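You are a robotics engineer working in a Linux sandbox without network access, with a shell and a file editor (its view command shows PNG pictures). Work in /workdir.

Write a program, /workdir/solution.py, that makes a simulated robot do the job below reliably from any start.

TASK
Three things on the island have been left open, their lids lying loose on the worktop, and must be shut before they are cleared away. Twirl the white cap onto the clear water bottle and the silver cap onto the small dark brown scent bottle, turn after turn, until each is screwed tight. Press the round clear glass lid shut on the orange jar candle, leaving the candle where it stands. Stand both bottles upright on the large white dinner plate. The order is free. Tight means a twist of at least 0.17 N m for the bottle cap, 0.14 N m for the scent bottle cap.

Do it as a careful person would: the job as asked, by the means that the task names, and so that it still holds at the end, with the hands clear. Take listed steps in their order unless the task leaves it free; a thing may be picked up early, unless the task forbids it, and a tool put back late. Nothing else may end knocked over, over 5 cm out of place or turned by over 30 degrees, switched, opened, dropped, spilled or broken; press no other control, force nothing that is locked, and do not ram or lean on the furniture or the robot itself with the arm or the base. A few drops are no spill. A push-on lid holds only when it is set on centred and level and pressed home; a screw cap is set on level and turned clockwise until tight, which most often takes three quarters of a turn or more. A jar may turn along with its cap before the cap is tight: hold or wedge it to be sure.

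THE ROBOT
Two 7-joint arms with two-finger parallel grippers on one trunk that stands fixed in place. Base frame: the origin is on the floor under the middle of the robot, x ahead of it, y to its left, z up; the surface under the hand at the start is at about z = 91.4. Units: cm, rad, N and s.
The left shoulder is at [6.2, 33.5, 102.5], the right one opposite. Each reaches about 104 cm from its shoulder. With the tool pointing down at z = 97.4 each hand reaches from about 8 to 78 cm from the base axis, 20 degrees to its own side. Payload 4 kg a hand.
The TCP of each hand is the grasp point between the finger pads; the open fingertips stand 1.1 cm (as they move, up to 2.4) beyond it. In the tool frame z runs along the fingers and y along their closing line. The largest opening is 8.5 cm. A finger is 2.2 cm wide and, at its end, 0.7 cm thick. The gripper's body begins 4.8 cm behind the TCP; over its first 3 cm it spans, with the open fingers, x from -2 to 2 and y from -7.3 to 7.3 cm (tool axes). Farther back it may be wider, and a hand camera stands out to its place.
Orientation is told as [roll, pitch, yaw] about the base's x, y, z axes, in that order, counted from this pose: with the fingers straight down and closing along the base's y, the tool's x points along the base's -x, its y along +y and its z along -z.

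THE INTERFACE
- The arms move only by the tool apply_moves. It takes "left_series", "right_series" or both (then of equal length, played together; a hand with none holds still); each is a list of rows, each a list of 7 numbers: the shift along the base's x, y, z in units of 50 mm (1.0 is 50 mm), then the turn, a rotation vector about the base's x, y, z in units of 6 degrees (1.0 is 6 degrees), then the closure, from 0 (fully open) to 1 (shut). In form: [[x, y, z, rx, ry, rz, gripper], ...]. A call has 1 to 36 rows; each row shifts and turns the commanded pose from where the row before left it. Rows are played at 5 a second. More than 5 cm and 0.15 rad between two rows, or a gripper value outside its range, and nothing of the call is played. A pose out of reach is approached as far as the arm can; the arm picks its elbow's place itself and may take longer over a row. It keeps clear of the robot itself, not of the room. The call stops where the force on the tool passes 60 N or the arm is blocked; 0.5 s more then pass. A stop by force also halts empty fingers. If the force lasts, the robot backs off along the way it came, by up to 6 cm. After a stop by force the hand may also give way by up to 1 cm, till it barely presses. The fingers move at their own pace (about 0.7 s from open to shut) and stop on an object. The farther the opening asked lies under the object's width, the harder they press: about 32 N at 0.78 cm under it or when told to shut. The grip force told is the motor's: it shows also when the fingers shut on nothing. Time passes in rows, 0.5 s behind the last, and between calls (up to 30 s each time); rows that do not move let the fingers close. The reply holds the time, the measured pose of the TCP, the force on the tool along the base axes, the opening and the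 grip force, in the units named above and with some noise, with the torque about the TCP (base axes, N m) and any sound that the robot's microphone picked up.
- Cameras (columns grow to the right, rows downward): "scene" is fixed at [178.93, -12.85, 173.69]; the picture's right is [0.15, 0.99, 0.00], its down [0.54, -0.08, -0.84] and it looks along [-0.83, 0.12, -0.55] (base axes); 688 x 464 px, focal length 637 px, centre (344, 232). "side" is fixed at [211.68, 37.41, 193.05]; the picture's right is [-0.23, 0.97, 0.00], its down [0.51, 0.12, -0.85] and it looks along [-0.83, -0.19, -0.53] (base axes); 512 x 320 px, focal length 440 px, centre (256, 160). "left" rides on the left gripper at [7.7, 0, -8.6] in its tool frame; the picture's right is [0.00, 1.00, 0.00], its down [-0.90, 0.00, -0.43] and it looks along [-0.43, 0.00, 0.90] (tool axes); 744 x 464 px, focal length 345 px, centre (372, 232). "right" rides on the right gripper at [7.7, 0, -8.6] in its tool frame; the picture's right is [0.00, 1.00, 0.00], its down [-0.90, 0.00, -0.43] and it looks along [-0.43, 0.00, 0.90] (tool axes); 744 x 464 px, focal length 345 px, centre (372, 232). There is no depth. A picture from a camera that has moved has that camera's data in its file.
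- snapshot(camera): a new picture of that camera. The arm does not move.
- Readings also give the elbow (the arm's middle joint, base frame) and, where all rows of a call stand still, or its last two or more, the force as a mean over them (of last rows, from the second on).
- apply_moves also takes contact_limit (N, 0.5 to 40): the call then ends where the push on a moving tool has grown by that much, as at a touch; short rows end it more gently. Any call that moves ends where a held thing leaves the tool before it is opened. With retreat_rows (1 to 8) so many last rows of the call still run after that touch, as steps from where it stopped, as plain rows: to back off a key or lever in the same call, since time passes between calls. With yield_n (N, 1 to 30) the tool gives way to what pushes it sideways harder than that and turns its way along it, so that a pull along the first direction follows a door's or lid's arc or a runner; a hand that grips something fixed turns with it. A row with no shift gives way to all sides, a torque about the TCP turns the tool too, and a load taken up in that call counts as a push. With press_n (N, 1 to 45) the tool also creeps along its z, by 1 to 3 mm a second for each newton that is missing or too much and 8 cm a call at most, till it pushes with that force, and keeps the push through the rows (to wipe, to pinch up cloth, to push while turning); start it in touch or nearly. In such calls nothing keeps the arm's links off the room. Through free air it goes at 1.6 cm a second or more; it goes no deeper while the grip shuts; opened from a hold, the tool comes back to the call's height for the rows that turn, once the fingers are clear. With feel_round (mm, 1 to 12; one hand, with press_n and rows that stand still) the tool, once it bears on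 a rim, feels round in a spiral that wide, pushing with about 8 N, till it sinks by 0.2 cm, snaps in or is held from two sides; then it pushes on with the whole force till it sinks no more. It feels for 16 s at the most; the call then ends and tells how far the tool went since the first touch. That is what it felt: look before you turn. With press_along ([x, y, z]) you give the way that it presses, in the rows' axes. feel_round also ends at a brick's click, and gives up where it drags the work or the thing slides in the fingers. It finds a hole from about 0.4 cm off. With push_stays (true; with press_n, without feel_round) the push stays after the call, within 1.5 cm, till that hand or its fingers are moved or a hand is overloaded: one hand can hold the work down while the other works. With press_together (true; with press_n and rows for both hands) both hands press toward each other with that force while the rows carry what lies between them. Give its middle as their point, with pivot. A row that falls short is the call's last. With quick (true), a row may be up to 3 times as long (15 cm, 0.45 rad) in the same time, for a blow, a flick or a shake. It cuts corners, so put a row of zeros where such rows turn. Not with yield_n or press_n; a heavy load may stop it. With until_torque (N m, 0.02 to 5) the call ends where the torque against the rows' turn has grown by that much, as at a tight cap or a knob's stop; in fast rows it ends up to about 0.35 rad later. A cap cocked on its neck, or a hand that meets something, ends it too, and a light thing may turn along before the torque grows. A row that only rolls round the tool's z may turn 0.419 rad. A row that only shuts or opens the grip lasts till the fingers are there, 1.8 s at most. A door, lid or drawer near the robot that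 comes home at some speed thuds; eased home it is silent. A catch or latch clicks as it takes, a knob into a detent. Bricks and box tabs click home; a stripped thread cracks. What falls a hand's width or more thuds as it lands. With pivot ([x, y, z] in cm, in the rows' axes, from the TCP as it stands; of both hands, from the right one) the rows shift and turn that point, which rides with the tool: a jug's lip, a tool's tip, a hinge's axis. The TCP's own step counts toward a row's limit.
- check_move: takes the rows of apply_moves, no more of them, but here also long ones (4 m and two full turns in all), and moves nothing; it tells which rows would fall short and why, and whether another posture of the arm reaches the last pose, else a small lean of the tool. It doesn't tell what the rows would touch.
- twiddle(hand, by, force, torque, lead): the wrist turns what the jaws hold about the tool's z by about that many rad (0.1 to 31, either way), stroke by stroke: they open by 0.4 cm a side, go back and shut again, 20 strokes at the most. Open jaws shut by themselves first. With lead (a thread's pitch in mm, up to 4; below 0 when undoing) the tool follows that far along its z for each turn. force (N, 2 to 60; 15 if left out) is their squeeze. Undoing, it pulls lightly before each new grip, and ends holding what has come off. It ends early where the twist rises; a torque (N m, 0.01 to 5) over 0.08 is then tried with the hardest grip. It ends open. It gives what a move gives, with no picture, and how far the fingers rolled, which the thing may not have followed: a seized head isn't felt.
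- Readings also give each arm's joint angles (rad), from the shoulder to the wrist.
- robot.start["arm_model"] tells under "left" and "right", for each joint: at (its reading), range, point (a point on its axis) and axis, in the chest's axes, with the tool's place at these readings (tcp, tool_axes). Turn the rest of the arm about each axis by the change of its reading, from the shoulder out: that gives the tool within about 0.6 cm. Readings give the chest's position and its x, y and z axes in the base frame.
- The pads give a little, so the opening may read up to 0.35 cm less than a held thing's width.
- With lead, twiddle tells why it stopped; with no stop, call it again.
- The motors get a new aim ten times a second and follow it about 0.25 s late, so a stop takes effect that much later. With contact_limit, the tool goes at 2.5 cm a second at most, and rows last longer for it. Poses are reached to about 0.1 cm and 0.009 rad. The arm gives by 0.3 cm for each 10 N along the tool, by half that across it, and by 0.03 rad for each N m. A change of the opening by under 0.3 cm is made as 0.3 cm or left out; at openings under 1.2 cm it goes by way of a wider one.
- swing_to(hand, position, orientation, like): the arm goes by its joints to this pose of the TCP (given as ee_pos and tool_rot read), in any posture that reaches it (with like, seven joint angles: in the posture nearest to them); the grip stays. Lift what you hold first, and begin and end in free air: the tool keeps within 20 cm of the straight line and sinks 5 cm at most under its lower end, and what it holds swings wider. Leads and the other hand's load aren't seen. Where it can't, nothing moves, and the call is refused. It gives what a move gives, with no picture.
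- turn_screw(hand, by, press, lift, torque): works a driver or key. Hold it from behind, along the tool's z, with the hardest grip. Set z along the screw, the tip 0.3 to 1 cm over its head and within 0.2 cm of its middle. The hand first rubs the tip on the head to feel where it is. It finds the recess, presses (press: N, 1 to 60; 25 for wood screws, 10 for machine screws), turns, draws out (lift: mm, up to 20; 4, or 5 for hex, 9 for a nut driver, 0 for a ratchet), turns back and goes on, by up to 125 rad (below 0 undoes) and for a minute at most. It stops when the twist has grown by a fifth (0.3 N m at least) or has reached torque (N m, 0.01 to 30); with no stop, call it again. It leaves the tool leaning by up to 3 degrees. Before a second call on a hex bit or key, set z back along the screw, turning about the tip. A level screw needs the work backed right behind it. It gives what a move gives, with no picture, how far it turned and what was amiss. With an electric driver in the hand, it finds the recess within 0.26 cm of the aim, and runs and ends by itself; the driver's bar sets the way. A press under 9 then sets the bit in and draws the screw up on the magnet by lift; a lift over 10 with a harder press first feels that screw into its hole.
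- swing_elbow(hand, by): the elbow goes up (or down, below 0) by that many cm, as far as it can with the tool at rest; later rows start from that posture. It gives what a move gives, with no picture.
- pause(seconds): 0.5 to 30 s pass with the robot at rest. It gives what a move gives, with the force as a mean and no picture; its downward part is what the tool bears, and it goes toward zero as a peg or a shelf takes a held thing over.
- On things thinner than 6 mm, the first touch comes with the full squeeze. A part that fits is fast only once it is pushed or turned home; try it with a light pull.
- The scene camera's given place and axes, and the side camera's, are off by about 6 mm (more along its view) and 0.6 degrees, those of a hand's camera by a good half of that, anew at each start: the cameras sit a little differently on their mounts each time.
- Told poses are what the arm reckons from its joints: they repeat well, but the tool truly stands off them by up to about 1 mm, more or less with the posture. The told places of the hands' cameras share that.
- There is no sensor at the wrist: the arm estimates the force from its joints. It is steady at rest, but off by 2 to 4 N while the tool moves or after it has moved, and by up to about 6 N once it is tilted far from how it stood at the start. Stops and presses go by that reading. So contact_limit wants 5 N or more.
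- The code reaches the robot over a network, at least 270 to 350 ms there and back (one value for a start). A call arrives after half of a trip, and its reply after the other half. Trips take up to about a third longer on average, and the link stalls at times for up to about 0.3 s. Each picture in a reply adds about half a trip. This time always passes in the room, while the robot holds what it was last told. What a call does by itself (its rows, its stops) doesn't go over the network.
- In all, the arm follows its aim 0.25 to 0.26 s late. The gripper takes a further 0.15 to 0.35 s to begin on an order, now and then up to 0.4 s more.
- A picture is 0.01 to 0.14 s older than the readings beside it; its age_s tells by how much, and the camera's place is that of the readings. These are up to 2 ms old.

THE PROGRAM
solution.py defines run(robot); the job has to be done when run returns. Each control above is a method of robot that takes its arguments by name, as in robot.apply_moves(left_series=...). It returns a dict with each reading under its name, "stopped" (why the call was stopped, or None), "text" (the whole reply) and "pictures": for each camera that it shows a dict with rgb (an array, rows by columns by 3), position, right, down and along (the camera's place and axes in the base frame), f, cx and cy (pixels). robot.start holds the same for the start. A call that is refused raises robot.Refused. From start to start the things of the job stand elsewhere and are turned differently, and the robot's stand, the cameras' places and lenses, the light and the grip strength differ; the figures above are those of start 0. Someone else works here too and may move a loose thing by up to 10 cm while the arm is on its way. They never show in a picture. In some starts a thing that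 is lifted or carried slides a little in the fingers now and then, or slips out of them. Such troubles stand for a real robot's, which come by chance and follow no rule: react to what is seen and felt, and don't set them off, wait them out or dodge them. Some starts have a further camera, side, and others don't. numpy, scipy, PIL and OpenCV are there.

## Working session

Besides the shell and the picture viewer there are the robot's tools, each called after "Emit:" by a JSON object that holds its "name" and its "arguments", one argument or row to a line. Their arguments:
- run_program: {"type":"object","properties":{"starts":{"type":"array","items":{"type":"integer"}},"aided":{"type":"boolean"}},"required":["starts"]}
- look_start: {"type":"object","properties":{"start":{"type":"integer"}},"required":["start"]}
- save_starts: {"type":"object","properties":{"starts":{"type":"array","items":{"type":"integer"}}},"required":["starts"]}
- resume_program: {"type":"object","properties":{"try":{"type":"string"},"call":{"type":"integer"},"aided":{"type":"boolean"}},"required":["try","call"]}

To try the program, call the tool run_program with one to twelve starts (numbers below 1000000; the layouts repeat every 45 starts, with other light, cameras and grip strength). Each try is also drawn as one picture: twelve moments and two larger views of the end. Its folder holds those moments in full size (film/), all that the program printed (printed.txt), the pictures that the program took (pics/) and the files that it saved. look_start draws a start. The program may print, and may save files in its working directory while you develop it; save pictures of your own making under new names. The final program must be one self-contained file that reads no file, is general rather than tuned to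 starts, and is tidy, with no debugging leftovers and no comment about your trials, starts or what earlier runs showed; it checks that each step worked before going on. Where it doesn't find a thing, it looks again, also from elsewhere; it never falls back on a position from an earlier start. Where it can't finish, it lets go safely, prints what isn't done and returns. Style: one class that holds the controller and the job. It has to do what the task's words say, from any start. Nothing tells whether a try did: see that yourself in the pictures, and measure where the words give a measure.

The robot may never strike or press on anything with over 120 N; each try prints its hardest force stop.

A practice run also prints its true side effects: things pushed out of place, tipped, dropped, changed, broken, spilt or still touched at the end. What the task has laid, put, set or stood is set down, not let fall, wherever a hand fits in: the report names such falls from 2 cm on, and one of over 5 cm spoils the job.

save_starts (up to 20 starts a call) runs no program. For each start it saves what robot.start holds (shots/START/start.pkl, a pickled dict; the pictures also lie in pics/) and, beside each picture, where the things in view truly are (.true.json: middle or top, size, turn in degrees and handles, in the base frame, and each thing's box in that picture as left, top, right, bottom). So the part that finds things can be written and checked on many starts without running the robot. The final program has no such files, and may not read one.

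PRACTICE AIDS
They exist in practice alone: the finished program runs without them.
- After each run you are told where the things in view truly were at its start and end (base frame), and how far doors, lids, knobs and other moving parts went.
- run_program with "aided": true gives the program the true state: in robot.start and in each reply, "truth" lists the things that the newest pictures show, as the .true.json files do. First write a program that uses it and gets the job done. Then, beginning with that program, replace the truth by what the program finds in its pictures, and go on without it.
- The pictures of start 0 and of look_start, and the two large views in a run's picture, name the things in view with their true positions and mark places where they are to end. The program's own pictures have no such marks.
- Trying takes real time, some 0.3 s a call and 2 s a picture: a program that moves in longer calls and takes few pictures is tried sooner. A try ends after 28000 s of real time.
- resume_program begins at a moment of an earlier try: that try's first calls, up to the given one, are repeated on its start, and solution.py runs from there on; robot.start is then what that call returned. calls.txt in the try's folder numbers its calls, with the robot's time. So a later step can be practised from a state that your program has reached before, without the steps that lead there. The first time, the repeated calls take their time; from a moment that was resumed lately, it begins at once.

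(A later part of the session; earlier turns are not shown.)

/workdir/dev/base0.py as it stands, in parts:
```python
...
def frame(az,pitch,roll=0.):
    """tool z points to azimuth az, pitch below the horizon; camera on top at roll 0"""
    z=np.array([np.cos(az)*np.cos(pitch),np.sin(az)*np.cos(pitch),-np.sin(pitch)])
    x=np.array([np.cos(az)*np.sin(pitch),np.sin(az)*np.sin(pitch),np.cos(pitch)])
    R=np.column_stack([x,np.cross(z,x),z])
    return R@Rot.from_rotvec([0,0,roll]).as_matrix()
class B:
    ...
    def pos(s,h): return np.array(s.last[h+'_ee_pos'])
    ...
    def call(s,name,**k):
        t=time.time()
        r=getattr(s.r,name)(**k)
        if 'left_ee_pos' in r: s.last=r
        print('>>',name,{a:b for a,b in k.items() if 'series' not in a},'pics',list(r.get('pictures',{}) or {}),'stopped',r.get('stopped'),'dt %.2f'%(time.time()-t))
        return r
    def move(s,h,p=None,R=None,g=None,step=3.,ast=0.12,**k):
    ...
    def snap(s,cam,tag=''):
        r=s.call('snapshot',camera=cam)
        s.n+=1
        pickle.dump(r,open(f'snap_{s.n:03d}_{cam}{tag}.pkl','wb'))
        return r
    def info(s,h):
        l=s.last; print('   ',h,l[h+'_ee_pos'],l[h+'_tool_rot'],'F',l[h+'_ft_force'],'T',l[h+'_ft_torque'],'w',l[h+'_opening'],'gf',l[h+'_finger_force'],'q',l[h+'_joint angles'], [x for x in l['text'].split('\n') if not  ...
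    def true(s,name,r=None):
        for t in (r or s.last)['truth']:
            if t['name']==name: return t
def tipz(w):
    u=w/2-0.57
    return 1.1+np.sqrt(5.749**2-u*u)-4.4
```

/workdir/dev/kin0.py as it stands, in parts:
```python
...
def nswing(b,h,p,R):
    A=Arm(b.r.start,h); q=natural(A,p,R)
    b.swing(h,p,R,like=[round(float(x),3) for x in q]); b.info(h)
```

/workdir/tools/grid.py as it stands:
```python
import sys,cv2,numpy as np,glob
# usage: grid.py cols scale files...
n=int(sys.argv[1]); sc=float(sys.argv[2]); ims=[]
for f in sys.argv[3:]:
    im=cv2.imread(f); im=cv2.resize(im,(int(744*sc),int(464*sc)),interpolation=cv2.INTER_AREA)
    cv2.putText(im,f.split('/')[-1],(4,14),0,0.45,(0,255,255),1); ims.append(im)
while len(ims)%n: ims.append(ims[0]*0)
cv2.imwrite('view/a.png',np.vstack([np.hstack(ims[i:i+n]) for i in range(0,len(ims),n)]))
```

```bash
cd /workdir; grep -v "^>> snap" runs/007_start42/printed.txt | head -36 | sed -e "s/'size'[^]]*],//g" -e 's/pics \[\] stopped None//'| cut -c1-250; python3 tools/grid.py 3 0.7 $(ls runs/007_start42/pics/*.png | tail -n +5 | head -12)
```

```text
>> swing_to {'hand': 'right', 'position': [48.8, -25.0, 120.0], 'orientation': [0.0, 0.0, 3.141592653589793], 'like': [0.211, 0.32, 0.049, 0.976, -0.016, 1.846, -0.169]}  dt 11.89
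    right [48.85, -25.05, 120.0] [-0.003, -0.002, 3.14] F [-0.3, 0.5, 0.3] T [-0.21, 0.12, 0.05] w 8.51 gf 0.1 q [0.227, 0.321, 0.084, 0.974, -0.031, 1.847, -0.159] []
>> apply_moves {}  dt 4.19
>> apply_moves {}  dt 2.00
>> apply_moves {}  dt 2.86
    right [48.72, -20.09, 94.05] [-0.004, 0.002, 3.142] F [-0.1, 0.0, 0.0] T [-0.05, 0.04, 0.06] w 3.16 gf 17.1 q [0.312, 0.426, 0.033, 1.672, -0.019, 1.042, -0.272] []
>> apply_moves {}  dt 4.25
    right [48.8, -20.07, 116.01] [-0.004, 0.002, 3.142] F [-0.9, 0.6, -2.1] T [-0.18, -0.09, -0.03] w 3.16 gf 17.2 q [0.312, 0.326, 0.037, 1.096, -0.016, 1.717, -0.279] []
{'name': 'bottle cap', 'centre': [48.9, -20.0, 113.9],  'yaw': -90.0, 'tilt': 0, 'foot_top_z': [113.3, 114.5]}
>> swing_to {'hand': 'left', 'position': [35.358336086211764, -3.579964965124794, 118.37120521735983], 'orientation': [0.0, 1.3613568165555772, 2.237166928792229], 'like': [0.917, -0.205, 0.039, 2.42, 0.057, -0.435, -0.038]}  dt 14.34
    left [35.34, -3.58, 118.38] [-0.01, 1.361, 2.222] F [1.8, 2.3, -1.5] T [-0.34, -0.14, -0.24] w 8.51 gf 0.2 q [0.916, -0.206, 0.044, 2.419, 0.073, -0.435, -0.049] []
>> apply_moves {}  dt 6.25
    left [35.4, -3.62, 112.99] [-0.012, 1.361, 2.222] F [1.7, 3.7, -1.2] T [-0.27, 0.01, -0.2] w 8.51 gf 0.1 q [0.211, -0.049, -0.611, 2.531, 0.138, -0.716, -0.112] []
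>> apply_moves {}  dt 4.89
    left [36.63, -5.32, 109.99] [0.023, 1.356, 2.264] F [1.8, 3.2, -2.0] T [-0.37, 0.11, -0.23] w 8.51 gf 0.0 q [-0.227, 0.485, -1.457, 2.531, -0.447, -1.016, 0.681] []
>> apply_moves {}  dt 2.69
    left [36.65, -5.31, 110.0] [0.023, 1.356, 2.264] F [2.0, 3.5, -2.0] T [-0.37, 0.08, -0.28] w 5.91 gf 0.0 q [-0.227, 0.483, -1.457, 2.531, -0.449, -1.014, 0.681] []
{'name': 'water bottle', 'centre': [40.8, -10.5, 100.5],  'yaw': -1.0, 'tilt': 0, 'foot_top_z': [91.4, 109.7]}
>> apply_moves {}  dt 4.07
    right [40.77, -10.43, 116.04] [0.007, -0.004, 3.14] F [0.2, 0.1, 0.1] T [-0.13, 0.03, -0.1] w 3.16 gf 17.5 q [0.545, 0.253, -0.042, 1.199, 0.014, 1.696, -0.586] []
>> apply_moves {}  dt 3.04
    right [40.84, -10.56, 112.53] [0.0, 0.002, -3.138] F [-0.6, -0.6, -0.3] T [-0.06, -0.02, 0.13] w 3.16 gf 16.9 q [0.536, 0.241, -0.045, 1.328, 0.012, 1.573, -0.576] []
>> apply_moves {'contact_limit': 6} pics [] stopped stopped in row 5 (right hand): the force on the tool changed by as much as was asked; the commanded pose now lies on the row's line, as far along as the tool got dt 4.04
    right [40.86, -10.5, 112.33] [0.0, 0.002, -3.138] F [0.3, -0.6, 0.5] T [-0.03, 0.19, 0.06] w 3.16 gf 17.0 q [0.538, 0.243, -0.045, 1.332, 0.012, 1.567, -0.578] ["stopped in row 5 (right hand): the force on the tool changed by as much as was asked
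{'name': 'bottle cap', 'centre': [40.9, -10.5, 110.3],  'yaw': -90.0, 'tilt': 1, 'foot_top_z': [109.7, 110.9]}
>> twiddle {'hand': 'right', 'by': 12, 'force': 15, 'torque': 0.22, 'lead': 3}  dt 101.48
    right [40.9, -10.3, 112.22] [-0.007, -0.009, -2.574] F [-1.3, -0.1, -1.0] T [0.07, -0.23, 0.16] w 4.73 gf 0.0 q [0.412, 0.262, -0.215, 1.316, 0.047, 1.578, -0.054] ['fingers rolled: 12.008', 'strokes: 6']
    left [36.65, -5.31, 110.0] [0.023, 1.356, 2.264] F [1.6, 3.9, -2.0] T [-0.54, 0.07, -0.37] w 5.91 gf 0.1 q [-0.227, 0.483, -1.456, 2.531, -0.447, -1.012, 0.679] ['fingers rolled: 12.008', 'strokes: 6']
{'name': 'bottle cap', 'centre': [41.0, -10.3, 109.8],  'yaw': -55.0, 'tilt': 20, 'foot_top_z': [108.6, 111.0]} {'name': 'water bottle', 'centre': [40.9, -10.4, 100.5],  'yaw': -87.0, 'tilt': 0, 'foot_top_z': [91.4, 109.7]}
>> twiddle {'hand': 'right', 'by': 12, 'force': 15, 'torque': 0.22, 'lead': 3} pics [] stopped the grip shut on nothing dt 78.63
    right [40.73, -10.08, 112.8] [-0.012, -0.014, -2.234] F [-0.2, -0.5, -1.4] T [-0.05, 0.06, 0.05] w 0.0 gf 35.1 q [0.368, 0.274, -0.291, 1.286, 0.07, 1.607, 0.258] ['fingers rolled: 9.076', 'strokes: 4', 'stopped: the grip shut on nothing']
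    left [36.65, -5.31, 110.0] [0.023, 1.356, 2.264] F [1.6, 4.3, -2.1] T [-0.54, 0.0, -0.32] w 5.91 gf 0.0 q [-0.227, 0.482, -1.456, 2.531, -0.445, -1.012, 0.677] ['fingers rolled: 9.076', 'strokes: 4', 'stopped: the grip shut on nothing']
{'name': 'bottle cap', 'centre': [41.5, -10.4, 109.7],  'yaw': 159.0, 'tilt': 4, 'foot_top_z': [109.0, 110.5]} {'name': 'water bottle', 'centre': [40.9, -10.0, 100.7],  'yaw': -141.0, 'tilt': 5, 'foot_top_z': [91.2, 110.1]}
>> twiddle {'hand': 'right', 'by': 12, 'force': 15, 'torque': 0.22, 'lead': 3} pics [] stopped the jaws are shut, and hold nothing dt 5.10
    right [40.73, -10.08, 112.8] [-0.012, -0.014, -2.234] F [-0.2, -0.4, -1.5] T [-0.05, 0.07, 0.05] w 0.0 gf 35.9 q [0.368, 0.274, -0.291, 1.286, 0.07, 1.607, 0.258] ['fingers rolled: 0.0', 'strokes: 0', 'stopped: the jaws are shut, and hold nothing
    left [36.65, -5.31, 110.0] [0.023, 1.356, 2.264] F [1.6, 4.2, -1.9] T [-0.52, 0.02, -0.31] w 5.91 gf 0.2 q [-0.227, 0.482, -1.454, 2.531, -0.445, -1.012, 0.677] ['fingers rolled: 0.0', 'strokes: 0', 'stopped: the jaws are shut, and hold nothing']
```

View /workdir/view/a.png

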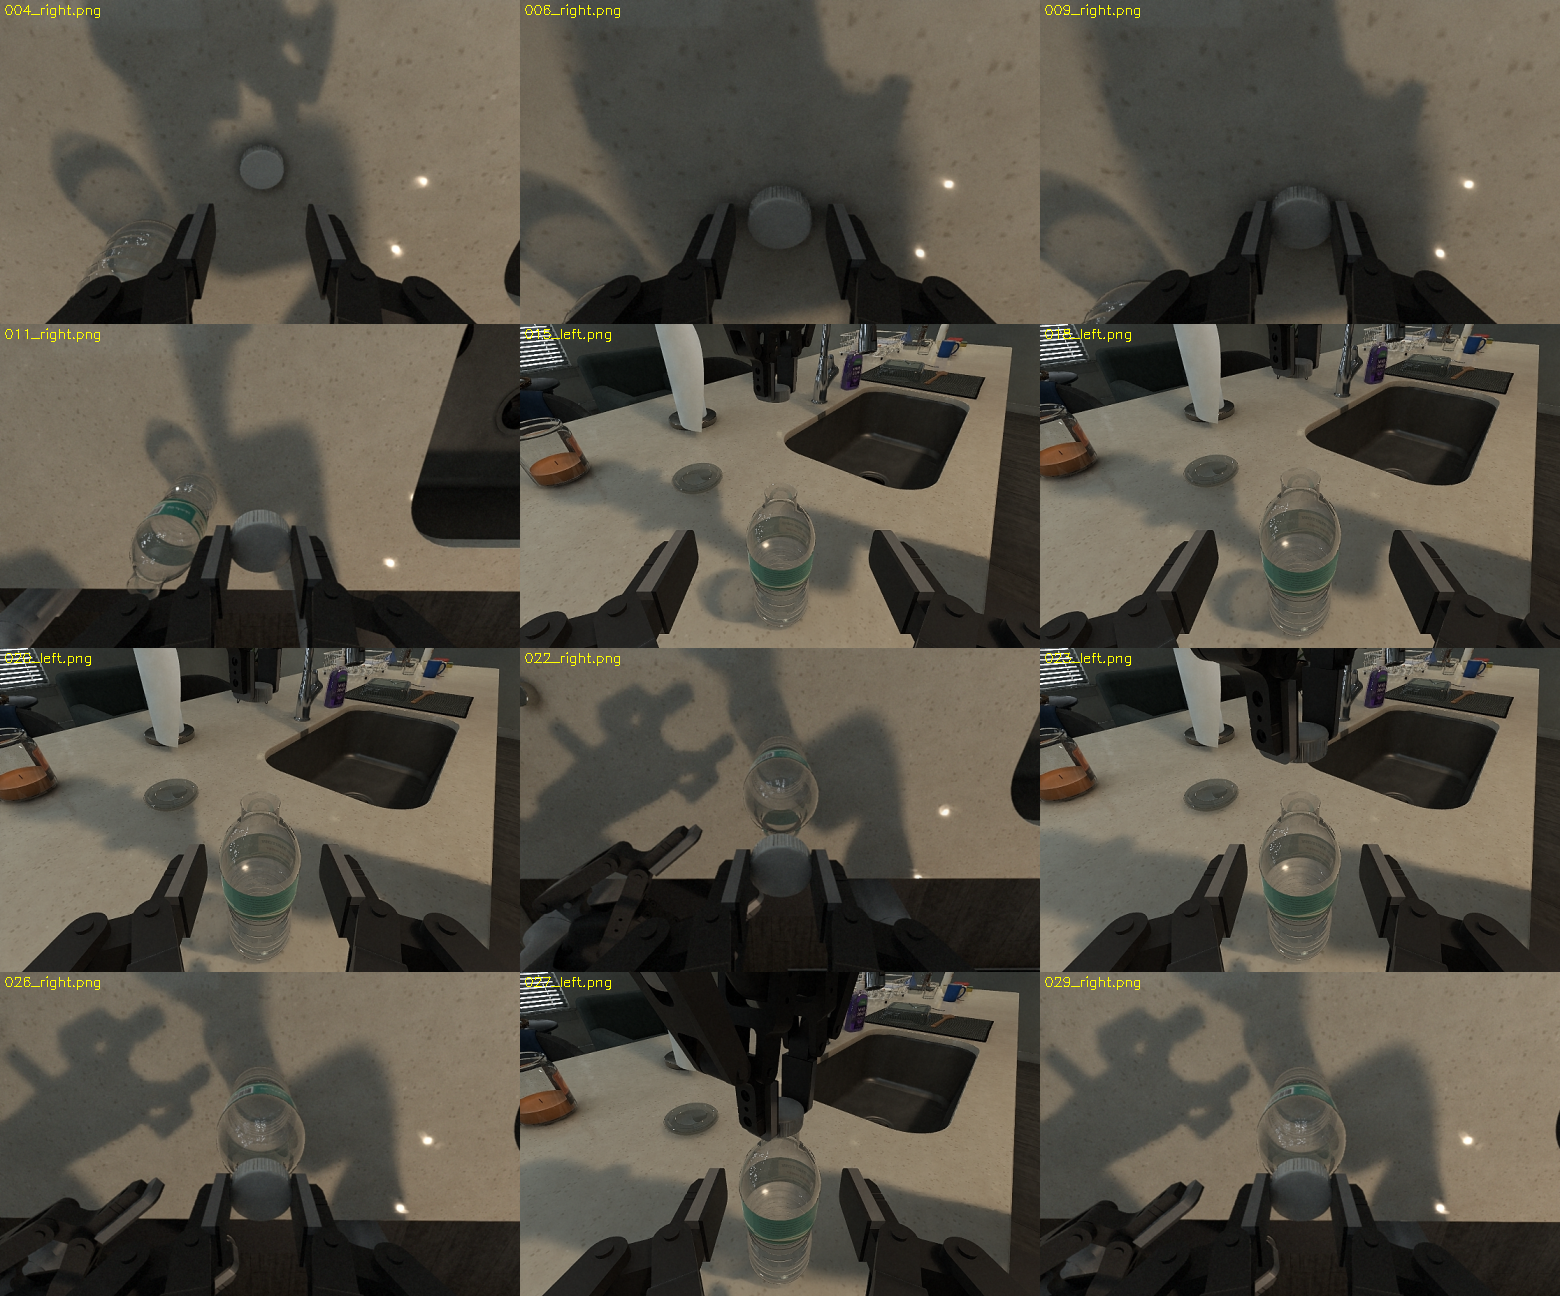

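```bash
cd /workdir; cat > dev/e4.py <<'E'
def run(robot):
    b=B(robot); rad=np.radians
    cap=np.array(b.true('bottle cap')['centre']); bot=np.array(b.true('water bottle')['centre'])
    Rd=frame(rad(0),rad(90))
    nswing(b,'right',[cap[0],cap[1]-5,120],Rd)
    b.move('right',[cap[0],cap[1],100],Rd,g=0.45)
    b.move('right',[cap[0],cap[1],94.0],Rd)
    b.move('right',g=1-2.8/8.53); b.info('right')
    b.move('right',[cap[0],cap[1],116],Rd); b.info('right');r=b.snap('right'); print(b.true('bottle cap',r))
    az=np.arctan2(bot[1]-33.5,bot[0]-6.2); Rh=frame(az,rad(12)); g=np.array([bot[0],bot[1],99.])
    pre=g-5*Rh[:,2]+[0,0,3]
    nswing(b,'left',pre+[0,0,18],Rh)
    b.move('left',pre,Rh); b.info('left'); b.snap('left')
    b.move('left',g,Rh); b.info('left'); b.snap('left')
    b.move('left',g=1-5.7/8.53); b.info('left'); r=b.snap('left'); t=b.true('water bottle',r); print(t)
    bot=np.array(t['centre'])
    b.move('right',[bot[0],bot[1],116],Rd); b.info('right'); b.snap('right'); b.snap('left')
    b.move('right',[bot[0],bot[1],112.7],Rd); b.info('right'); b.snap('right'); r=b.snap('left');print(b.true('bottle cap',r))
    b.move('right',[bot[0],bot[1],109.5],Rd,contact_limit=6,step=0.15); b.info('right'); r=b.snap('right'); print(b.true('bottle cap',r))
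    b.call('apply_moves',right_series=[[0]*6+[b.g['right']]]*3,press_n=8,feel_round=3); b.info('right')
    r=b.snap('left'); print(b.true('bottle cap',r),b.true('water bottle',r))
    b.snap('right')
E
cat dev/base0.py dev/kin0.py dev/e4.py > solution.py; cat > tools/pr.sh <<'E'
#!/bin/bash
grep -v "^>> snap" $1/printed.txt | sed -e "s/'size'[^]]*],//g" -e 's/pics \[\] stopped None//' -e 's/; the commanded pose now lies.*got//'| cut -c1-${2:-330}
E
chmod +x tools/pr.sh
```

```text
(no output)
```

Emit:
{"name": "run_program", "arguments": {
  "starts": [6],
  "aided": true
}}

```text
start 6: the program ran to its end; ended at 60 s after 24 calls; force stops 0; side effects: water bottle is still touched; water bottle cap is still touched; picture: runs/008_start6/film.png
truly, at the start (base frame, cm): room scent bottle middle [54.9, 20.1, 97.6], turned -124.0 degrees; jar candle middle [64.9, -22.3, 97.1], turned 163.0 degrees; dinner plate middle [96.4, 23.6, 92.6], turned 173.0 degrees; water bottle middle [49.5, -10.1, 100.5], turned 29.0 degrees; scent bottle cap middle [47.2, 15.0, 92.2], turned -90.0 degrees; bottle cap middle [47.2, -25.0, 92.0], turned -90.0 degrees
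truly, at the end (base frame, cm): room scent bottle middle [54.9, 20.1, 97.6], turned -124.0 degrees; jar candle middle [64.9, -22.3, 97.1], turned 163.0 degrees; dinner plate middle [96.4, 23.6, 92.6], turned 173.0 degrees; water bottle middle [49.5, -10.1, 100.6], turned 30.0 degrees; bottle cap middle [49.4, -10.0, 109.7], turned -91.0 degrees; scent bottle cap middle [47.2, 15.0, 92.2], turned -90.0 degrees; candle lid middle [80.0, -25.0, 92.5], turned -90.0 degrees
truly, parts that move: right base unit door turns from 0 (shut) to 108 (open) degrees: 0 at the start, 0 to 0 on the way, 0 at the end
apshot {'camera': 'left'} pics ['left'] stopped None dt 3.03
{'name': 'water bottle', 'centre': [49.5, -10.2, 100.6], 'size': [6.7, 6.5, 18.3], 'yaw': 29.0, 'tilt': 0, 'foot_top_z': [91.4, 109.7]}
>> apply_moves {} pics [] stopped None dt 6.12
    right [49.6, -10.18, 115.96] [-0.002, -0.002, -3.134] F [0.1, 0.4, -0.1] T [-0.1, 0.1, 0.12] w 3.16 gf 18.9 q [0.45, 0.457, -0.056, 0.901, 0.023, 1.785, -0.489] []
>> snapshot {'camera': 'right'} pics ['right'] stopped None dt 2.20
>> snapshot {'camera': 'left'} pics ['left'] stopped None dt 2.77
>> apply_moves {} pics [] stopped None dt 3.92
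    right [49.47, -10.2, 112.79] [-0.003, -0.002, 3.139] F [-2.2, 0.5, 0.8] T [-0.04, -0.23, 0.05] w 3.16 gf 18.3 q [0.447, 0.44, -0.058, 1.031, 0.021, 1.67, -0.497] []
>> snapshot {'camera': 'right'} pics ['right'] stopped None dt 2.14
>> snapshot {'camera': 'left'} pics ['left'] stopped None dt 2.64
{'name': 'bottle cap', 'centre': [49.5, -10.2, 110.9], 'size': [3.2, 3.1, 1.2], 'yaw': -90.0, 'tilt': 0, 'foot_top_z': [110.3, 111.5]}
>> apply_moves {'contact_limit': 6} pics [] stopped stopped in row 12 (right hand): the force on the tool changed by as much as was asked; the commanded pose now lies on the row's line, as far along as the tool got dt 10.74
    right [49.44, -10.21, 111.54] [0.0, 0.007, 3.14] F [-0.3, 0.3, 2.0] T [0.02, 0.07, 0.14] w 3.16 gf 18.2 q [0.45, 0.429, -0.058, 1.086, 0.028, 1.62, -0.503] ["stopped in row 12 (right hand): the force on the tool changed by as much as was asked; the commanded pose now lies on the row's line, as far along as the tool got"]
>> snapshot {'camera': 'right'} pics ['right'] stopped None dt 2.25
{'name': 'bottle cap', 'centre': [49.5, -10.2, 109.7], 'size': [3.2, 3.1, 1.2], 'yaw': -90.0, 'tilt': 0, 'foot_top_z': [109.0, 110.3]}
>> apply_moves {'press_n': 8, 'feel_round': 3} pics [] stopped None dt 59.76
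    right [49.37, -10.03, 111.54] [0.002, 0.014, 3.12] F [-0.4, -2.6, 12.0] T [-0.2, 0.19, 0.13] w 3.16 gf 18.2 q [0.459, 0.428, -0.054, 1.089, 0.031, 1.614, -0.529] ['the right tool went since the first touch: [-0.06, 0.16, 0.01]']
>> snapshot {'camera': 'left'} pics ['left'] stopped None dt 3.03
{'name': 'bottle cap', 'centre': [49.4, -10.0, 109.7], 'size': [3.2, 3.1, 1.2], 'yaw': -91.0, 'tilt': 0, 'foot_top_z': [109.1, 110.3]} {'name': 'water bottle', 'centre': [49.4, -10.1, 100.6], 'size': [6.7, 6.5, 18.3], 'yaw': 30.0, 'tilt': 1, 'foot_top_z': [91.4, 109.8]}
>> snapshot {'camera': 'right'} pics ['right'] stopped None dt 2.32
```

```bash
cd /workdir; tail -8 runs/008_start6/calls.txt; tools/pr.sh runs/008_start6 | sed -n 11,17p;  cat > dev/e5.py <<'E'
def run(robot):
    b=B(robot); rad=np.radians
    b.g={'left':1-5.7/8.53,'right':1-2.8/8.53}
    b.call('pause',seconds=0.5); b.info('right')
    for i in range(3):
        r=b.call('twiddle',hand='right',by=12,force=15,torque=0.22,lead=3); b.info('right'); b.info('left')
        r2=b.snap('left'); print(b.true('bottle cap',r2),b.true('water bottle',r2))
        if r['stopped']: break
    b.move('right',g=1.0); b.info('right')
    for i in range(8):
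        b.call('apply_moves',right_series=[[0,0,0,0,0,-0.3,1.0]],until_torque=0.5); b.call('pause',seconds=0.5); b.info('right')
    r2=b.snap('left'); print(b.true('bottle cap',r2),b.true('water bottle',r2))
E
cat dev/base0.py dev/kin0.py dev/e5.py > solution.py
```

```text
17 36.8 s apply_moves
18 37.1 s snapshot
19 37.6 s snapshot
20 40.9 s apply_moves
21 41.2 s snapshot
22 58.8 s apply_moves
23 59.1 s snapshot
24 59.6 s snapshot
    left [46.05, -6.6, 121.06] [0.004, 1.359, 2.354] F [0.2, 0.8, 0.0] T [0.24, 0.02, 0.08] w 8.53 gf 0.0 q [0.731, -0.009, -0.03, 2.15, 0.082, -0.36, -0.072] []
>> apply_moves {}  dt 5.11
    left [46.01, -6.6, 103.12] [0.002, 1.359, 2.352] F [-0.3, 2.2, 0.7] T [0.12, 0.03, 0.06] w 8.53 gf 0.0 q [0.777, 0.461, 0.017, 2.445, 0.035, -1.126, -0.017] []
>> apply_moves {}  dt 3.01
    left [49.5, -10.2, 98.92] [0.016, 1.369, 2.373] F [-0.2, 2.6, -0.1] T [-0.11, -0.03, 0.06] w 8.53 gf 0.0 q [0.787, 0.646, 0.016, 2.314, 0.01, -1.187, -0.016] []
>> apply_moves {}  dt 5.14
    left [49.48, -10.13, 99.01] [0.016, 1.369, 2.375] F [-0.7, 3.8, 2.7] T [-0.1, 0.0, 0.01] w 6.09 gf 16.9 q [0.787, 0.644, 0.016, 2.318, 0.01, -1.189, -0.016] []
```

Emit:
{"name": "resume_program", "arguments": {
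  "try": "008_start6",
  "call": 20,
  "aided": true
}}

```text
start 6: the program ran to its end; ended at 93 s after 21 calls; force stops 0; side effects: water bottle is still touched; water bottle cap is still touched; picture: runs/009_start6/film.png
truly, at the start (base frame, cm): room scent bottle middle [54.9, 20.1, 97.6], turned -124.0 degrees; jar candle middle [64.9, -22.3, 97.1], turned 163.0 degrees; dinner plate middle [96.4, 23.6, 92.6], turned 173.0 degrees; water bottle middle [49.5, -10.1, 100.5], turned 29.0 degrees; scent bottle cap middle [47.2, 15.0, 92.2], turned -90.0 degrees; bottle cap middle [47.2, -25.0, 92.0], turned -90.0 degrees
truly, at the end (base frame, cm): room scent bottle middle [54.9, 20.1, 97.6], turned -124.0 degrees; jar candle middle [64.9, -22.3, 97.1], turned 163.0 degrees; dinner plate middle [96.4, 23.6, 92.6], turned 173.0 degrees; water bottle middle [49.6, -10.3, 100.6], turned 20.0 degrees; bottle cap middle [49.5, -10.3, 109.4], turned -10.0 degrees; scent bottle cap middle [47.2, 15.0, 92.2], turned -90.0 degrees; candle lid middle [80.0, -25.0, 92.5], turned -90.0 degrees
truly, parts that move: right base unit door turns from 0 (shut) to 108 (open) degrees: 0 at the start, 0 to 0 on the way, 0 at the end
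28] [-0.004, -0.005, 2.695] F [-0.7, 2.9, 0.4] T [-0.33, -0.07, 0.27] w 3.13 gf 32.1 q [0.49, 0.433, 0.026, 1.089, -0.017, 1.621, -0.915] []
>> apply_moves {'until_torque': 0.5} pics [] stopped None dt 3.21
>> pause {'seconds': 0.5} pics [] stopped None dt 4.19
    right [49.44, -10.25, 111.28] [-0.004, -0.005, 2.665] F [-0.2, 2.4, 0.2] T [-0.36, 0.08, 0.34] w 3.13 gf 31.6 q [0.494, 0.433, 0.033, 1.089, -0.019, 1.621, -0.944] []
>> apply_moves {'until_torque': 0.5} pics [] stopped None dt 3.24
>> pause {'seconds': 0.5} pics [] stopped None dt 4.09
    right [49.43, -10.25, 111.28] [-0.002, -0.005, 2.639] F [-0.5, 2.4, -0.4] T [-0.4, 0.15, 0.71] w 3.13 gf 32.1 q [0.497, 0.433, 0.038, 1.089, -0.021, 1.621, -0.969] []
>> apply_moves {'until_torque': 0.5} pics [] stopped None dt 3.47
>> pause {'seconds': 0.5} pics [] stopped None dt 3.90
    right [49.4, -10.24, 111.28] [-0.002, -0.005, 2.611] F [1.3, 1.5, -1.0] T [-0.24, 0.33, 0.62] w 3.13 gf 31.7 q [0.503, 0.433, 0.044, 1.089, -0.023, 1.623, -0.995] []
>> apply_moves {'until_torque': 0.5} pics [] stopped None dt 3.68
>> pause {'seconds': 0.5} pics [] stopped None dt 3.73
    right [49.4, -10.24, 111.3] [0.0, -0.003, 2.576] F [0.2, 0.9, -2.4] T [-0.11, 0.1, 0.77] w 3.13 gf 32.1 q [0.506, 0.433, 0.051, 1.089, -0.024, 1.623, -1.028] []
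>> apply_moves {'until_torque': 0.5} pics [] stopped None dt 3.45
>> pause {'seconds': 0.5} pics [] stopped None dt 3.71
    right [49.41, -10.24, 111.31] [0.0, -0.002, 2.546] F [0.3, 0.4, -1.4] T [-0.08, 0.17, 0.69] w 3.13 gf 32.3 q [0.511, 0.433, 0.056, 1.087, -0.024, 1.623, -1.056] []
>> apply_moves {'until_torque': 0.5} pics [] stopped None dt 3.44
>> pause {'seconds': 0.5} pics [] stopped None dt 4.37
    right [49.42, -10.24, 111.32] [0.002, 0.0, 2.517] F [-0.4, 1.5, 1.1] T [-0.26, 0.01, 0.69] w 3.13 gf 31.2 q [0.517, 0.433, 0.063, 1.087, -0.024, 1.623, -1.086] []
>> apply_moves {'until_torque': 0.5} pics [] stopped None dt 3.44
>> pause {'seconds': 0.5} pics [] stopped None dt 3.88
    right [49.45, -10.25, 111.35] [0.0, 0.0, 2.475] F [0.1, 1.1, 1.5] T [-0.34, -0.19, 0.47] w 3.13 gf 32.0 q [0.52, 0.431, 0.072, 1.089, -0.03, 1.623, -1.124] []
>> snapshot {'camera': 'left'} pics ['left'] stopped None dt 2.13
{'name': 'bottle cap', 'centre': [49.5, -10.3, 109.4], 'size': [3.2, 3.1, 1.2], 'yaw': -10.0, 'tilt': 1, 'foot_top_z': [108.8, 110.1]} {'name': 'water bottle', 'centre': [49.6, -10.3, 100.6], 'size': [6.7, 6.5, 18.3], 'yaw': 20.0, 'tilt': 1, 'foot_top_z': [91.4, 109.9]}
```

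```bash
cd /workdir; tools/pr.sh runs/009_start6 420 | head -12; cat runs/009_start6/calls.txt | head -5;  python3 tools/grid.py 3 0.7 $(ls runs/008_start6/pics/*.png | tail -n +6 | head -7) $(ls runs/009_start6/pics/*.png | tail -n 2)
```

```text
>> pause {'seconds': 0.5}  dt 3.45
    right [49.43, -10.17, 111.54] [0.0, 0.008, 3.14] F [-0.3, 0.2, 1.7] T [0.03, 0.07, 0.14] w 3.16 gf 18.1 q [0.452, 0.429, -0.056, 1.086, 0.028, 1.62, -0.503] []
>> twiddle {'hand': 'right', 'by': 12, 'force': 15, 'torque': 0.22, 'lead': 3} pics [] stopped the twist at the wrist rose to the torque asked for dt 81.96
    right [49.43, -10.29, 111.27] [-0.002, -0.005, 2.714] F [-1.1, 1.5, -0.3] T [-0.15, -0.08, 0.01] w 4.73 gf 0.0 q [0.489, 0.433, 0.023, 1.089, -0.014, 1.621, -0.897] ['fingers rolled: 4.468', 'strokes: 4', 'stopped: the twist at the wrist rose to the torque asked for']
    left [49.48, -10.15, 98.96] [0.016, 1.367, 2.374] F [0.3, 1.9, -0.1] T [-0.01, 0.07, 0.04] w 6.05 gf 15.1 q [0.787, 0.644, 0.016, 2.316, 0.01, -1.185, -0.014] ['fingers rolled: 4.468', 'strokes: 4', 'stopped: the twist at the wrist rose to the torque asked for']
{'name': 'bottle cap', 'centre': [49.4, -10.2, 109.4],  'yaw': 4.0, 'tilt': 0, 'foot_top_z': [108.8, 110.0]} {'name': 'water bottle', 'centre': [49.5, -10.2, 100.6],  'yaw': 32.0, 'tilt': 0, 'foot_top_z': [91.4, 109.7]}
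>> apply_moves {}  dt 6.52
    right [49.44, -10.27, 111.28] [-0.004, -0.005, 2.714] F [-0.1, 2.5, 0.4] T [-0.16, -0.03, 0.0] w 3.13 gf 31.5 q [0.489, 0.433, 0.023, 1.089, -0.016, 1.621, -0.897] []
>> apply_moves {'until_torque': 0.5}  dt 3.23
>> pause {'seconds': 0.5}  dt 3.33
    right [49.45, -10.26, 111.28] [-0.004, -0.005, 2.695] F [-0.7, 2.9, 0.4] T [-0.33, -0.07, 0.27] w 3.13 gf 32.1 q [0.49, 0.433, 0.026, 1.089, -0.017, 1.621, -0.915] []
>> apply_moves {'until_torque': 0.5}  dt 3.21
1 8.4 s swing_to
2 10.7 s apply_moves
3 12.1 s apply_moves
4 13.9 s apply_moves
5 16.4 s apply_moves
```

View /workdir/view/a.png

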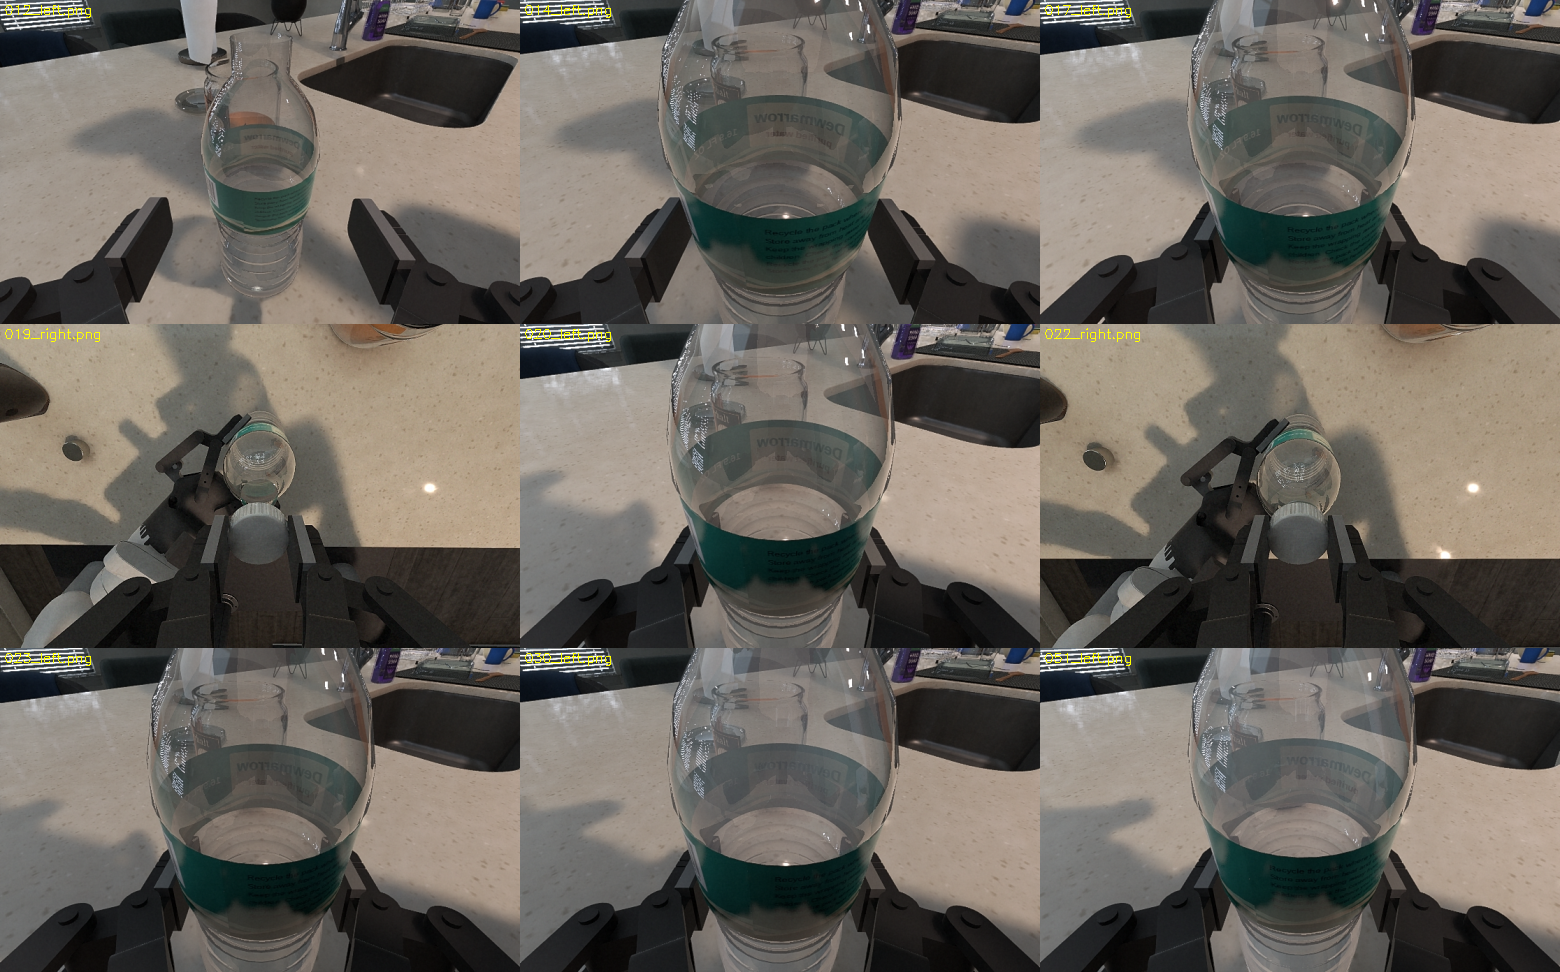

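```bash
cd /workdir; cat > dev/e6.py <<'E'
def run(robot):
    b=B(robot); h='right'; rad=np.radians
    b.move(h,g=0.62)
    jar=np.array(b.true('jar candle')['centre'])
    nswing(b,h,[62,-25,115],frame(rad(8),rad(33),np.pi/2))
    r=b.snap('right'); t=b.true('candle lid',r); print(t)
    c=np.array(t['centre']); c[2]=91.4
    az=np.arctan2(c[1]+33.5,c[0]-6.2); u=np.array([np.cos(az),np.sin(az),0])
    def Q():
        w=b.last[h+'_opening']; return b.pos(h)+b.R(h)@np.array([0,w/2,tipz(w)])
    def goq(P,az,pitch,**k):
        w=b.last[h+'_opening']
        R=frame(az,rad(pitch),np.pi/2)
        res=b.move(h,P-R@np.array([0,w/2,tipz(w)]),R,**k)
        print('Q',Q()-c); b.info(h)
    up=np.array([0,0,1.])
    goq(c-6.5*u+2.5*up,az,33)
    goq(c-6.5*u+0.75*up,az,33,step=0.4)
    goq(c-3.7*u+0.75*up,az,33,step=0.4)
    r=b.snap('right');print(b.true('candle lid',r))
    goq(c-2.7*u+2.2*up,az,18,step=0.3,ast=0.04)
    b.move(h,g=1.0); b.info(h)
    r=b.snap('right');print(b.true('candle lid',r))
    goq(c-2.7*u+8*up,az,5,step=0.5,ast=0.04)
    goq(c-2.7*u+16*up,az,0,step=2)
    r=b.snap('right');t=b.true('candle lid',r);print(t); off=b.R(h).T@(np.array(t['centre'])-b.pos(h)); print('lid in tool',off)
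    az=np.arctan2(jar[1]+33.5,jar[0]-6.2); u=np.array([np.cos(az),np.sin(az),0])
    R=frame(az,0,np.pi/2)
    top=np.array([jar[0],jar[1],102.7])
    b.move(h,top+[0,0,4]-R@off,R,step=2); b.info(h)
    r=b.snap('right');print(b.true('candle lid',r),b.true('jar candle',r)); b.snap('scene')
    b.move(h,top+[0,0,1.5]-R@off,R,step=1); b.info(h)
    r=b.snap('right');print(b.true('candle lid',r))
    b.move(h,top+[0,0,-0.3]-R@off,R,step=0.15,contact_limit=6); b.info(h)
    r=b.snap('right');print(b.true('candle lid',r))
    b.move(h,b.pos(h)+[0,0,0.3],g=1-1.7/8.53); b.move(h);  b.info(h)
    r=b.snap('right');print(b.true('candle lid',r))
    b.move(h,b.pos(h)-3*u,step=0.3); b.info(h)
    r=b.snap('right');print(b.true('candle lid',r),b.true('jar candle',r))
    b.move(h,b.pos(h)-2*u+[0,0,6],step=1); b.move(h,g=1)
    R=frame(az,rad(20),0); tip=np.array([-1.1,0,2.45])
    b.move(h,top+[0,0,4]-R@tip,R); b.info(h); b.snap('right')
    b.move(h,top+[0,0,0.5]-R@tip,R,step=0.2,contact_limit=6); b.info(h); print(b.pos(h)+b.R(h)@tip)
    r=b.snap('right');print(b.true('candle lid',r))
    b.call('apply_moves',right_series=[[0]*6+[1]]*10,press_n=35,press_along=[0,0,-1]); b.info(h); print(b.pos(h)+b.R(h)@tip)
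    r=b.snap('right');print(b.true('candle lid',r),b.true('jar candle',r))
    b.move(h,b.pos(h)+[0,0,4]-4*u); r=b.snap('right');print(b.true('candle lid',r))
E
cat dev/base0.py dev/kin0.py dev/e6.py > solution.py
```

```text
(no output)
```

Emit:
{"name": "run_program", "arguments": {
  "starts": [10],
  "aided": true
}}

```text
start 10: the program ran to its end; ended at 70 s after 35 calls; force stops 0; side effects: none; picture: runs/010_start10/film.png
truly, at the start (base frame, cm): room scent bottle middle [47.1, 23.7, 97.6], turned 174.0 degrees; jar candle middle [101.6, -3.0, 97.1], turned 87.0 degrees; dinner plate middle [96.1, 19.8, 92.6], turned -88.0 degrees; water bottle middle [75.2, 9.4, 100.5], turned 99.0 degrees; bottle cap middle [55.7, -20.0, 92.0], turned -90.0 degrees; scent bottle cap middle [55.7, 20.0, 92.2], turned -90.0 degrees
truly, at the end (base frame, cm): room scent bottle middle [47.1, 23.7, 97.6], turned 174.0 degrees; jar candle middle [101.6, -3.0, 97.1], turned 87.0 degrees; dinner plate middle [96.1, 19.8, 92.6], turned -88.0 degrees; water bottle middle [75.2, 9.4, 100.5], turned 99.0 degrees; candle lid middle [101.6, -3.0, 102.7], turned -83.0 degrees; paper towel middle [93.7, -35.7, 107.1], its own corners [[100.0, -35.9, 93.9], [86.5, -33.8, 93.3], [95.5, -44.1, 116.3], [99.8, -35.8, 121.4]], 20% lying open; paper towel roll middle [97.9, -39.6, 107.6], turned -90.0 degrees; paper towel holder middle [98.8, -39.8, 109.0], turned -90.0 degrees; scent bottle cap middle [55.7, 20.0, 92.2], turned -90.0 degrees
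truly, parts that move: spray head slides from 0 (shut) to 70 (open) mm: -0 at the start, -0 to -0 on the way, -0 at the end
 [10.1, 10.1, 2.2], 'yaw': -83.0, 'tilt': 0, 'foot_top_z': [101.7, 103.9]} {'name': 'jar candle', 'centre': [101.6, -3.0, 97.1], 'size': [10.1, 10.0, 11.3], 'yaw': 87.0, 'tilt': 0, 'foot_top_z': [91.4, 102.7]}
>> apply_moves {} pics [] stopped None dt 2.70
>> apply_moves {} pics [] stopped None dt 1.80
>> apply_moves {} pics [] stopped None dt 5.63
    right [99.86, -3.62, 108.53] [0.01, 1.213, -2.828] F [0.7, -1.2, -1.5] T [-0.07, -0.39, 0.2] w 0.0 gf 29.0 q [0.183, 1.178, -0.632, 0.473, 0.96, 0.389, -0.407] []
>> snapshot {'camera': 'right'} pics ['right'] stopped None dt 2.27
>> apply_moves {'contact_limit': 6} pics [] stopped stopped in row 18 (right hand): the force on the tool changed by as much as was asked; the commanded pose now lies on the row's line, as far along as the tool got dt 8.98
    right [99.65, -3.56, 105.63] [0.003, 1.225, -2.828] F [-0.5, -0.2, 1.0] T [-0.09, -0.34, 0.27] w 0.0 gf 26.4 q [0.18, 1.169, -0.518, 0.576, 0.993, 0.278, -0.548] ["stopped in row 18 (right hand): the force on the tool changed by as much as was asked; the commanded pose now lies on the row's line, as far along as the tool got"]
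[101.49016383  -2.97097386 103.76469968]
>> snapshot {'camera': 'right'} pics ['right'] stopped None dt 2.07
{'name': 'candle lid', 'centre': [101.6, -3.0, 102.8], 'size': [10.1, 10.1, 2.2], 'yaw': -83.0, 'tilt': 0, 'foot_top_z': [101.7, 103.9]}
>> apply_moves {'press_n': 35, 'press_along': [0, 0, -1]} pics [] stopped stopped in row 10 (right hand): the arm was blocked; the commanded pose is now the measured one dt 6.30
    right [99.72, -3.58, 105.39] [-0.002, 1.292, -2.829] F [-0.9, -1.7, 0.6] T [-0.06, -0.35, 0.35] w 0.0 gf 25.8 q [0.23, 1.133, -0.243, 0.668, 1.004, 0.094, -0.798] ['heard: snap', 'stops so far: 1', 'stopped in row 10 (right hand): the arm was blocked; the commanded pose is now the measured one']
[101.6716952   -2.94408487 103.65823853]
>> snapshot {'camera': 'right'} pics ['right'] stopped None dt 1.59
{'name': 'candle lid', 'centre': [101.6, -3.0, 102.7], 'size': [10.1, 10.1, 2.2], 'yaw': -83.0, 'tilt': 0, 'foot_top_z': [101.6, 103.8]} {'name': 'jar candle', 'centre': [101.6, -3.0, 97.1], 'size': [10.1, 10.0, 11.3], 'yaw': 87.0, 'tilt': 0, 'foot_top_z': [91.4, 102.7]}
>> apply_moves {} pics [] stopped None dt 2.11
>> snapshot {'camera': 'right'} pics ['right'] stopped None dt 1.63
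{'name': 'candle lid', 'centre': [101.6, -3.0, 102.7], 'size': [10.1, 10.1, 2.2], 'yaw': -83.0, 'tilt': 0, 'foot_top_z': [101.6, 103.8]}
```

```bash
cd /workdir; tools/pr.sh runs/010_start10 200 | grep -v "^>> apply_moves {} *dt" | sed -n 12,42p;  python3 tools/grid.py 3 0.7 $(ls runs/010_start10/pics/*right.png | tail -n +3 | head -12)
```

```text
    right [65.62, -20.93, 95.86] [-1.258, -0.002, 1.778] F [-0.6, -2.2, -1.8] T [0.15, -0.44, 0.25] w 3.23 gf 0.1 q [0.117, 0.646, -0.094, 2.299, -0.003, -1.058, -1.511] []
    right [65.61, -20.92, 95.85] [-1.258, -0.002, 1.778] F [-0.7, -2.3, -0.9] T [0.14, -0.39, 0.31] w 1.08 gf 35.8 q [0.117, 0.648, -0.094, 2.299, -0.003, -1.061, -1.513] []
{'name': 'candle lid', 'centre': [71.6, -19.6, 93.5],  'yaw': -89.0, 'tilt': 16, 'foot_top_z': [90.8, 96.2]}
Q [-2.62477616 -0.5342878   7.99185519]
    right [65.03, -21.03, 100.11] [-1.487, 0.003, 1.78] F [-1.4, -1.6, -3.1] T [-0.01, -0.26, 0.06] w 1.03 gf 35.9 q [0.126, 0.724, -0.079, 2.367, 0.019, -1.433, -1.515] []
Q [-2.62376121 -0.55021242 16.14039848]
    right [64.98, -21.06, 108.05] [-1.573, -0.002, 1.78] F [-1.7, -1.1, -2.5] T [-0.01, -0.28, 0.02] w 1.03 gf 35.8 q [0.106, 0.548, -0.103, 2.356, 0.014, -1.332, -1.522] []
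{'name': 'candle lid', 'centre': [71.4, -19.7, 107.6],  'yaw': -89.0, 'tilt': 2, 'foot_top_z': [106.4, 108.8]}
lid in tool [3.86463854e-03 4.64453602e-01 6.56146081e+00]
    right [95.39, -5.06, 107.04] [-1.564, 0.0, 1.887] F [-1.2, -2.5, -0.9] T [-0.16, -0.07, 0.33] w 1.03 gf 35.8 q [0.246, 1.038, -0.108, 1.1, 0.024, -0.555, -1.497] []
{'name': 'candle lid', 'centre': [101.6, -2.9, 106.7],  'yaw': -83.0, 'tilt': 1, 'foot_top_z': [105.5, 107.8]} {'name': 'jar candle', 'centre': [101.6, -3.0, 97.1],  'yaw': 87.0, 'tilt': 0, 'foot_top_
    right [95.34, -4.98, 104.66] [-1.571, 0.0, 1.876] F [-2.3, -2.0, -0.8] T [-0.18, 0.01, 0.4] w 1.03 gf 35.8 q [0.255, 1.075, -0.103, 1.107, 0.003, -0.609, -1.484] []
{'name': 'candle lid', 'centre': [101.6, -2.9, 104.3],  'yaw': -84.0, 'tilt': 1, 'foot_top_z': [103.1, 105.5]}
>> apply_moves {'contact_limit': 6} pics [] stopped stopped in row 12 (right hand): the force on the tool changed by as much as was asked dt 6.37
    right [95.35, -4.98, 103.79] [-1.585, 0.0, 1.876] F [-2.0, -2.3, 1.0] T [-0.09, -0.11, 0.31] w 1.03 gf 35.6 q [0.251, 1.096, -0.11, 1.108, 0.009, -0.644, -1.482] ["stopped in row 12 (right hand): 
{'name': 'candle lid', 'centre': [101.6, -2.9, 103.5],  'yaw': -84.0, 'tilt': 2, 'foot_top_z': [102.2, 104.8]}
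    right [95.32, -4.96, 104.04] [-1.576, -0.002, 1.876] F [-1.7, -2.4, 0.8] T [0.13, -0.27, 0.42] w 1.67 gf 0.1 q [0.251, 1.089, -0.11, 1.108, 0.007, -0.628, -1.48] []
{'name': 'candle lid', 'centre': [101.6, -2.9, 103.1],  'yaw': -83.0, 'tilt': 4, 'foot_top_z': [101.6, 104.6]}
    right [92.48, -5.83, 104.09] [-1.576, -0.002, 1.876] F [-0.8, -1.5, -0.5] T [-0.03, -0.13, 0.28] w 1.67 gf 0.0 q [0.241, 1.028, -0.119, 1.258, 0.005, -0.716, -1.473] []
{'name': 'candle lid', 'centre': [101.6, -3.0, 102.8],  'yaw': -83.0, 'tilt': 0, 'foot_top_z': [101.7, 103.9]} {'name': 'jar candle', 'centre': [101.6, -3.0, 97.1],  'yaw': 87.0, 'tilt': 0, 'foot_top_
    right [99.86, -3.62, 108.53] [0.01, 1.213, -2.828] F [0.7, -1.2, -1.5] T [-0.07, -0.39, 0.2] w 0.0 gf 29.0 q [0.183, 1.178, -0.632, 0.473, 0.96, 0.389, -0.407] []
>> apply_moves {'contact_limit': 6} pics [] stopped stopped in row 18 (right hand): the force on the tool changed by as much as was asked dt 8.98
    right [99.65, -3.56, 105.63] [0.003, 1.225, -2.828] F [-0.5, -0.2, 1.0] T [-0.09, -0.34, 0.27] w 0.0 gf 26.4 q [0.18, 1.169, -0.518, 0.576, 0.993, 0.278, -0.548] ["stopped in row 18 (right hand): 
[101.49016383  -2.97097386 103.76469968]
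{'name': 'candle lid', 'centre': [101.6, -3.0, 102.8],  'yaw': -83.0, 'tilt': 0, 'foot_top_z': [101.7, 103.9]}
>> apply_moves {'press_n': 35, 'press_along': [0, 0, -1]} pics [] stopped stopped in row 10 (right hand): the arm was blocked; the commanded pose is now the measured one dt 6.30
    right [99.72, -3.58, 105.39] [-0.002, 1.292, -2.829] F [-0.9, -1.7, 0.6] T [-0.06, -0.35, 0.35] w 0.0 gf 25.8 q [0.23, 1.133, -0.243, 0.668, 1.004, 0.094, -0.798] ['heard: snap', 'stops so far: 1'
[101.6716952   -2.94408487 103.65823853]
{'name': 'candle lid', 'centre': [101.6, -3.0, 102.7],  'yaw': -83.0, 'tilt': 0, 'foot_top_z': [101.6, 103.8]} {'name': 'jar candle', 'centre': [101.6, -3.0, 97.1],  'yaw': 87.0, 'tilt': 0, 'foot_top_
{'name': 'candle lid', 'centre': [101.6, -3.0, 102.7],  'yaw': -83.0, 'tilt': 0, 'foot_top_z': [101.6, 103.8]}
```

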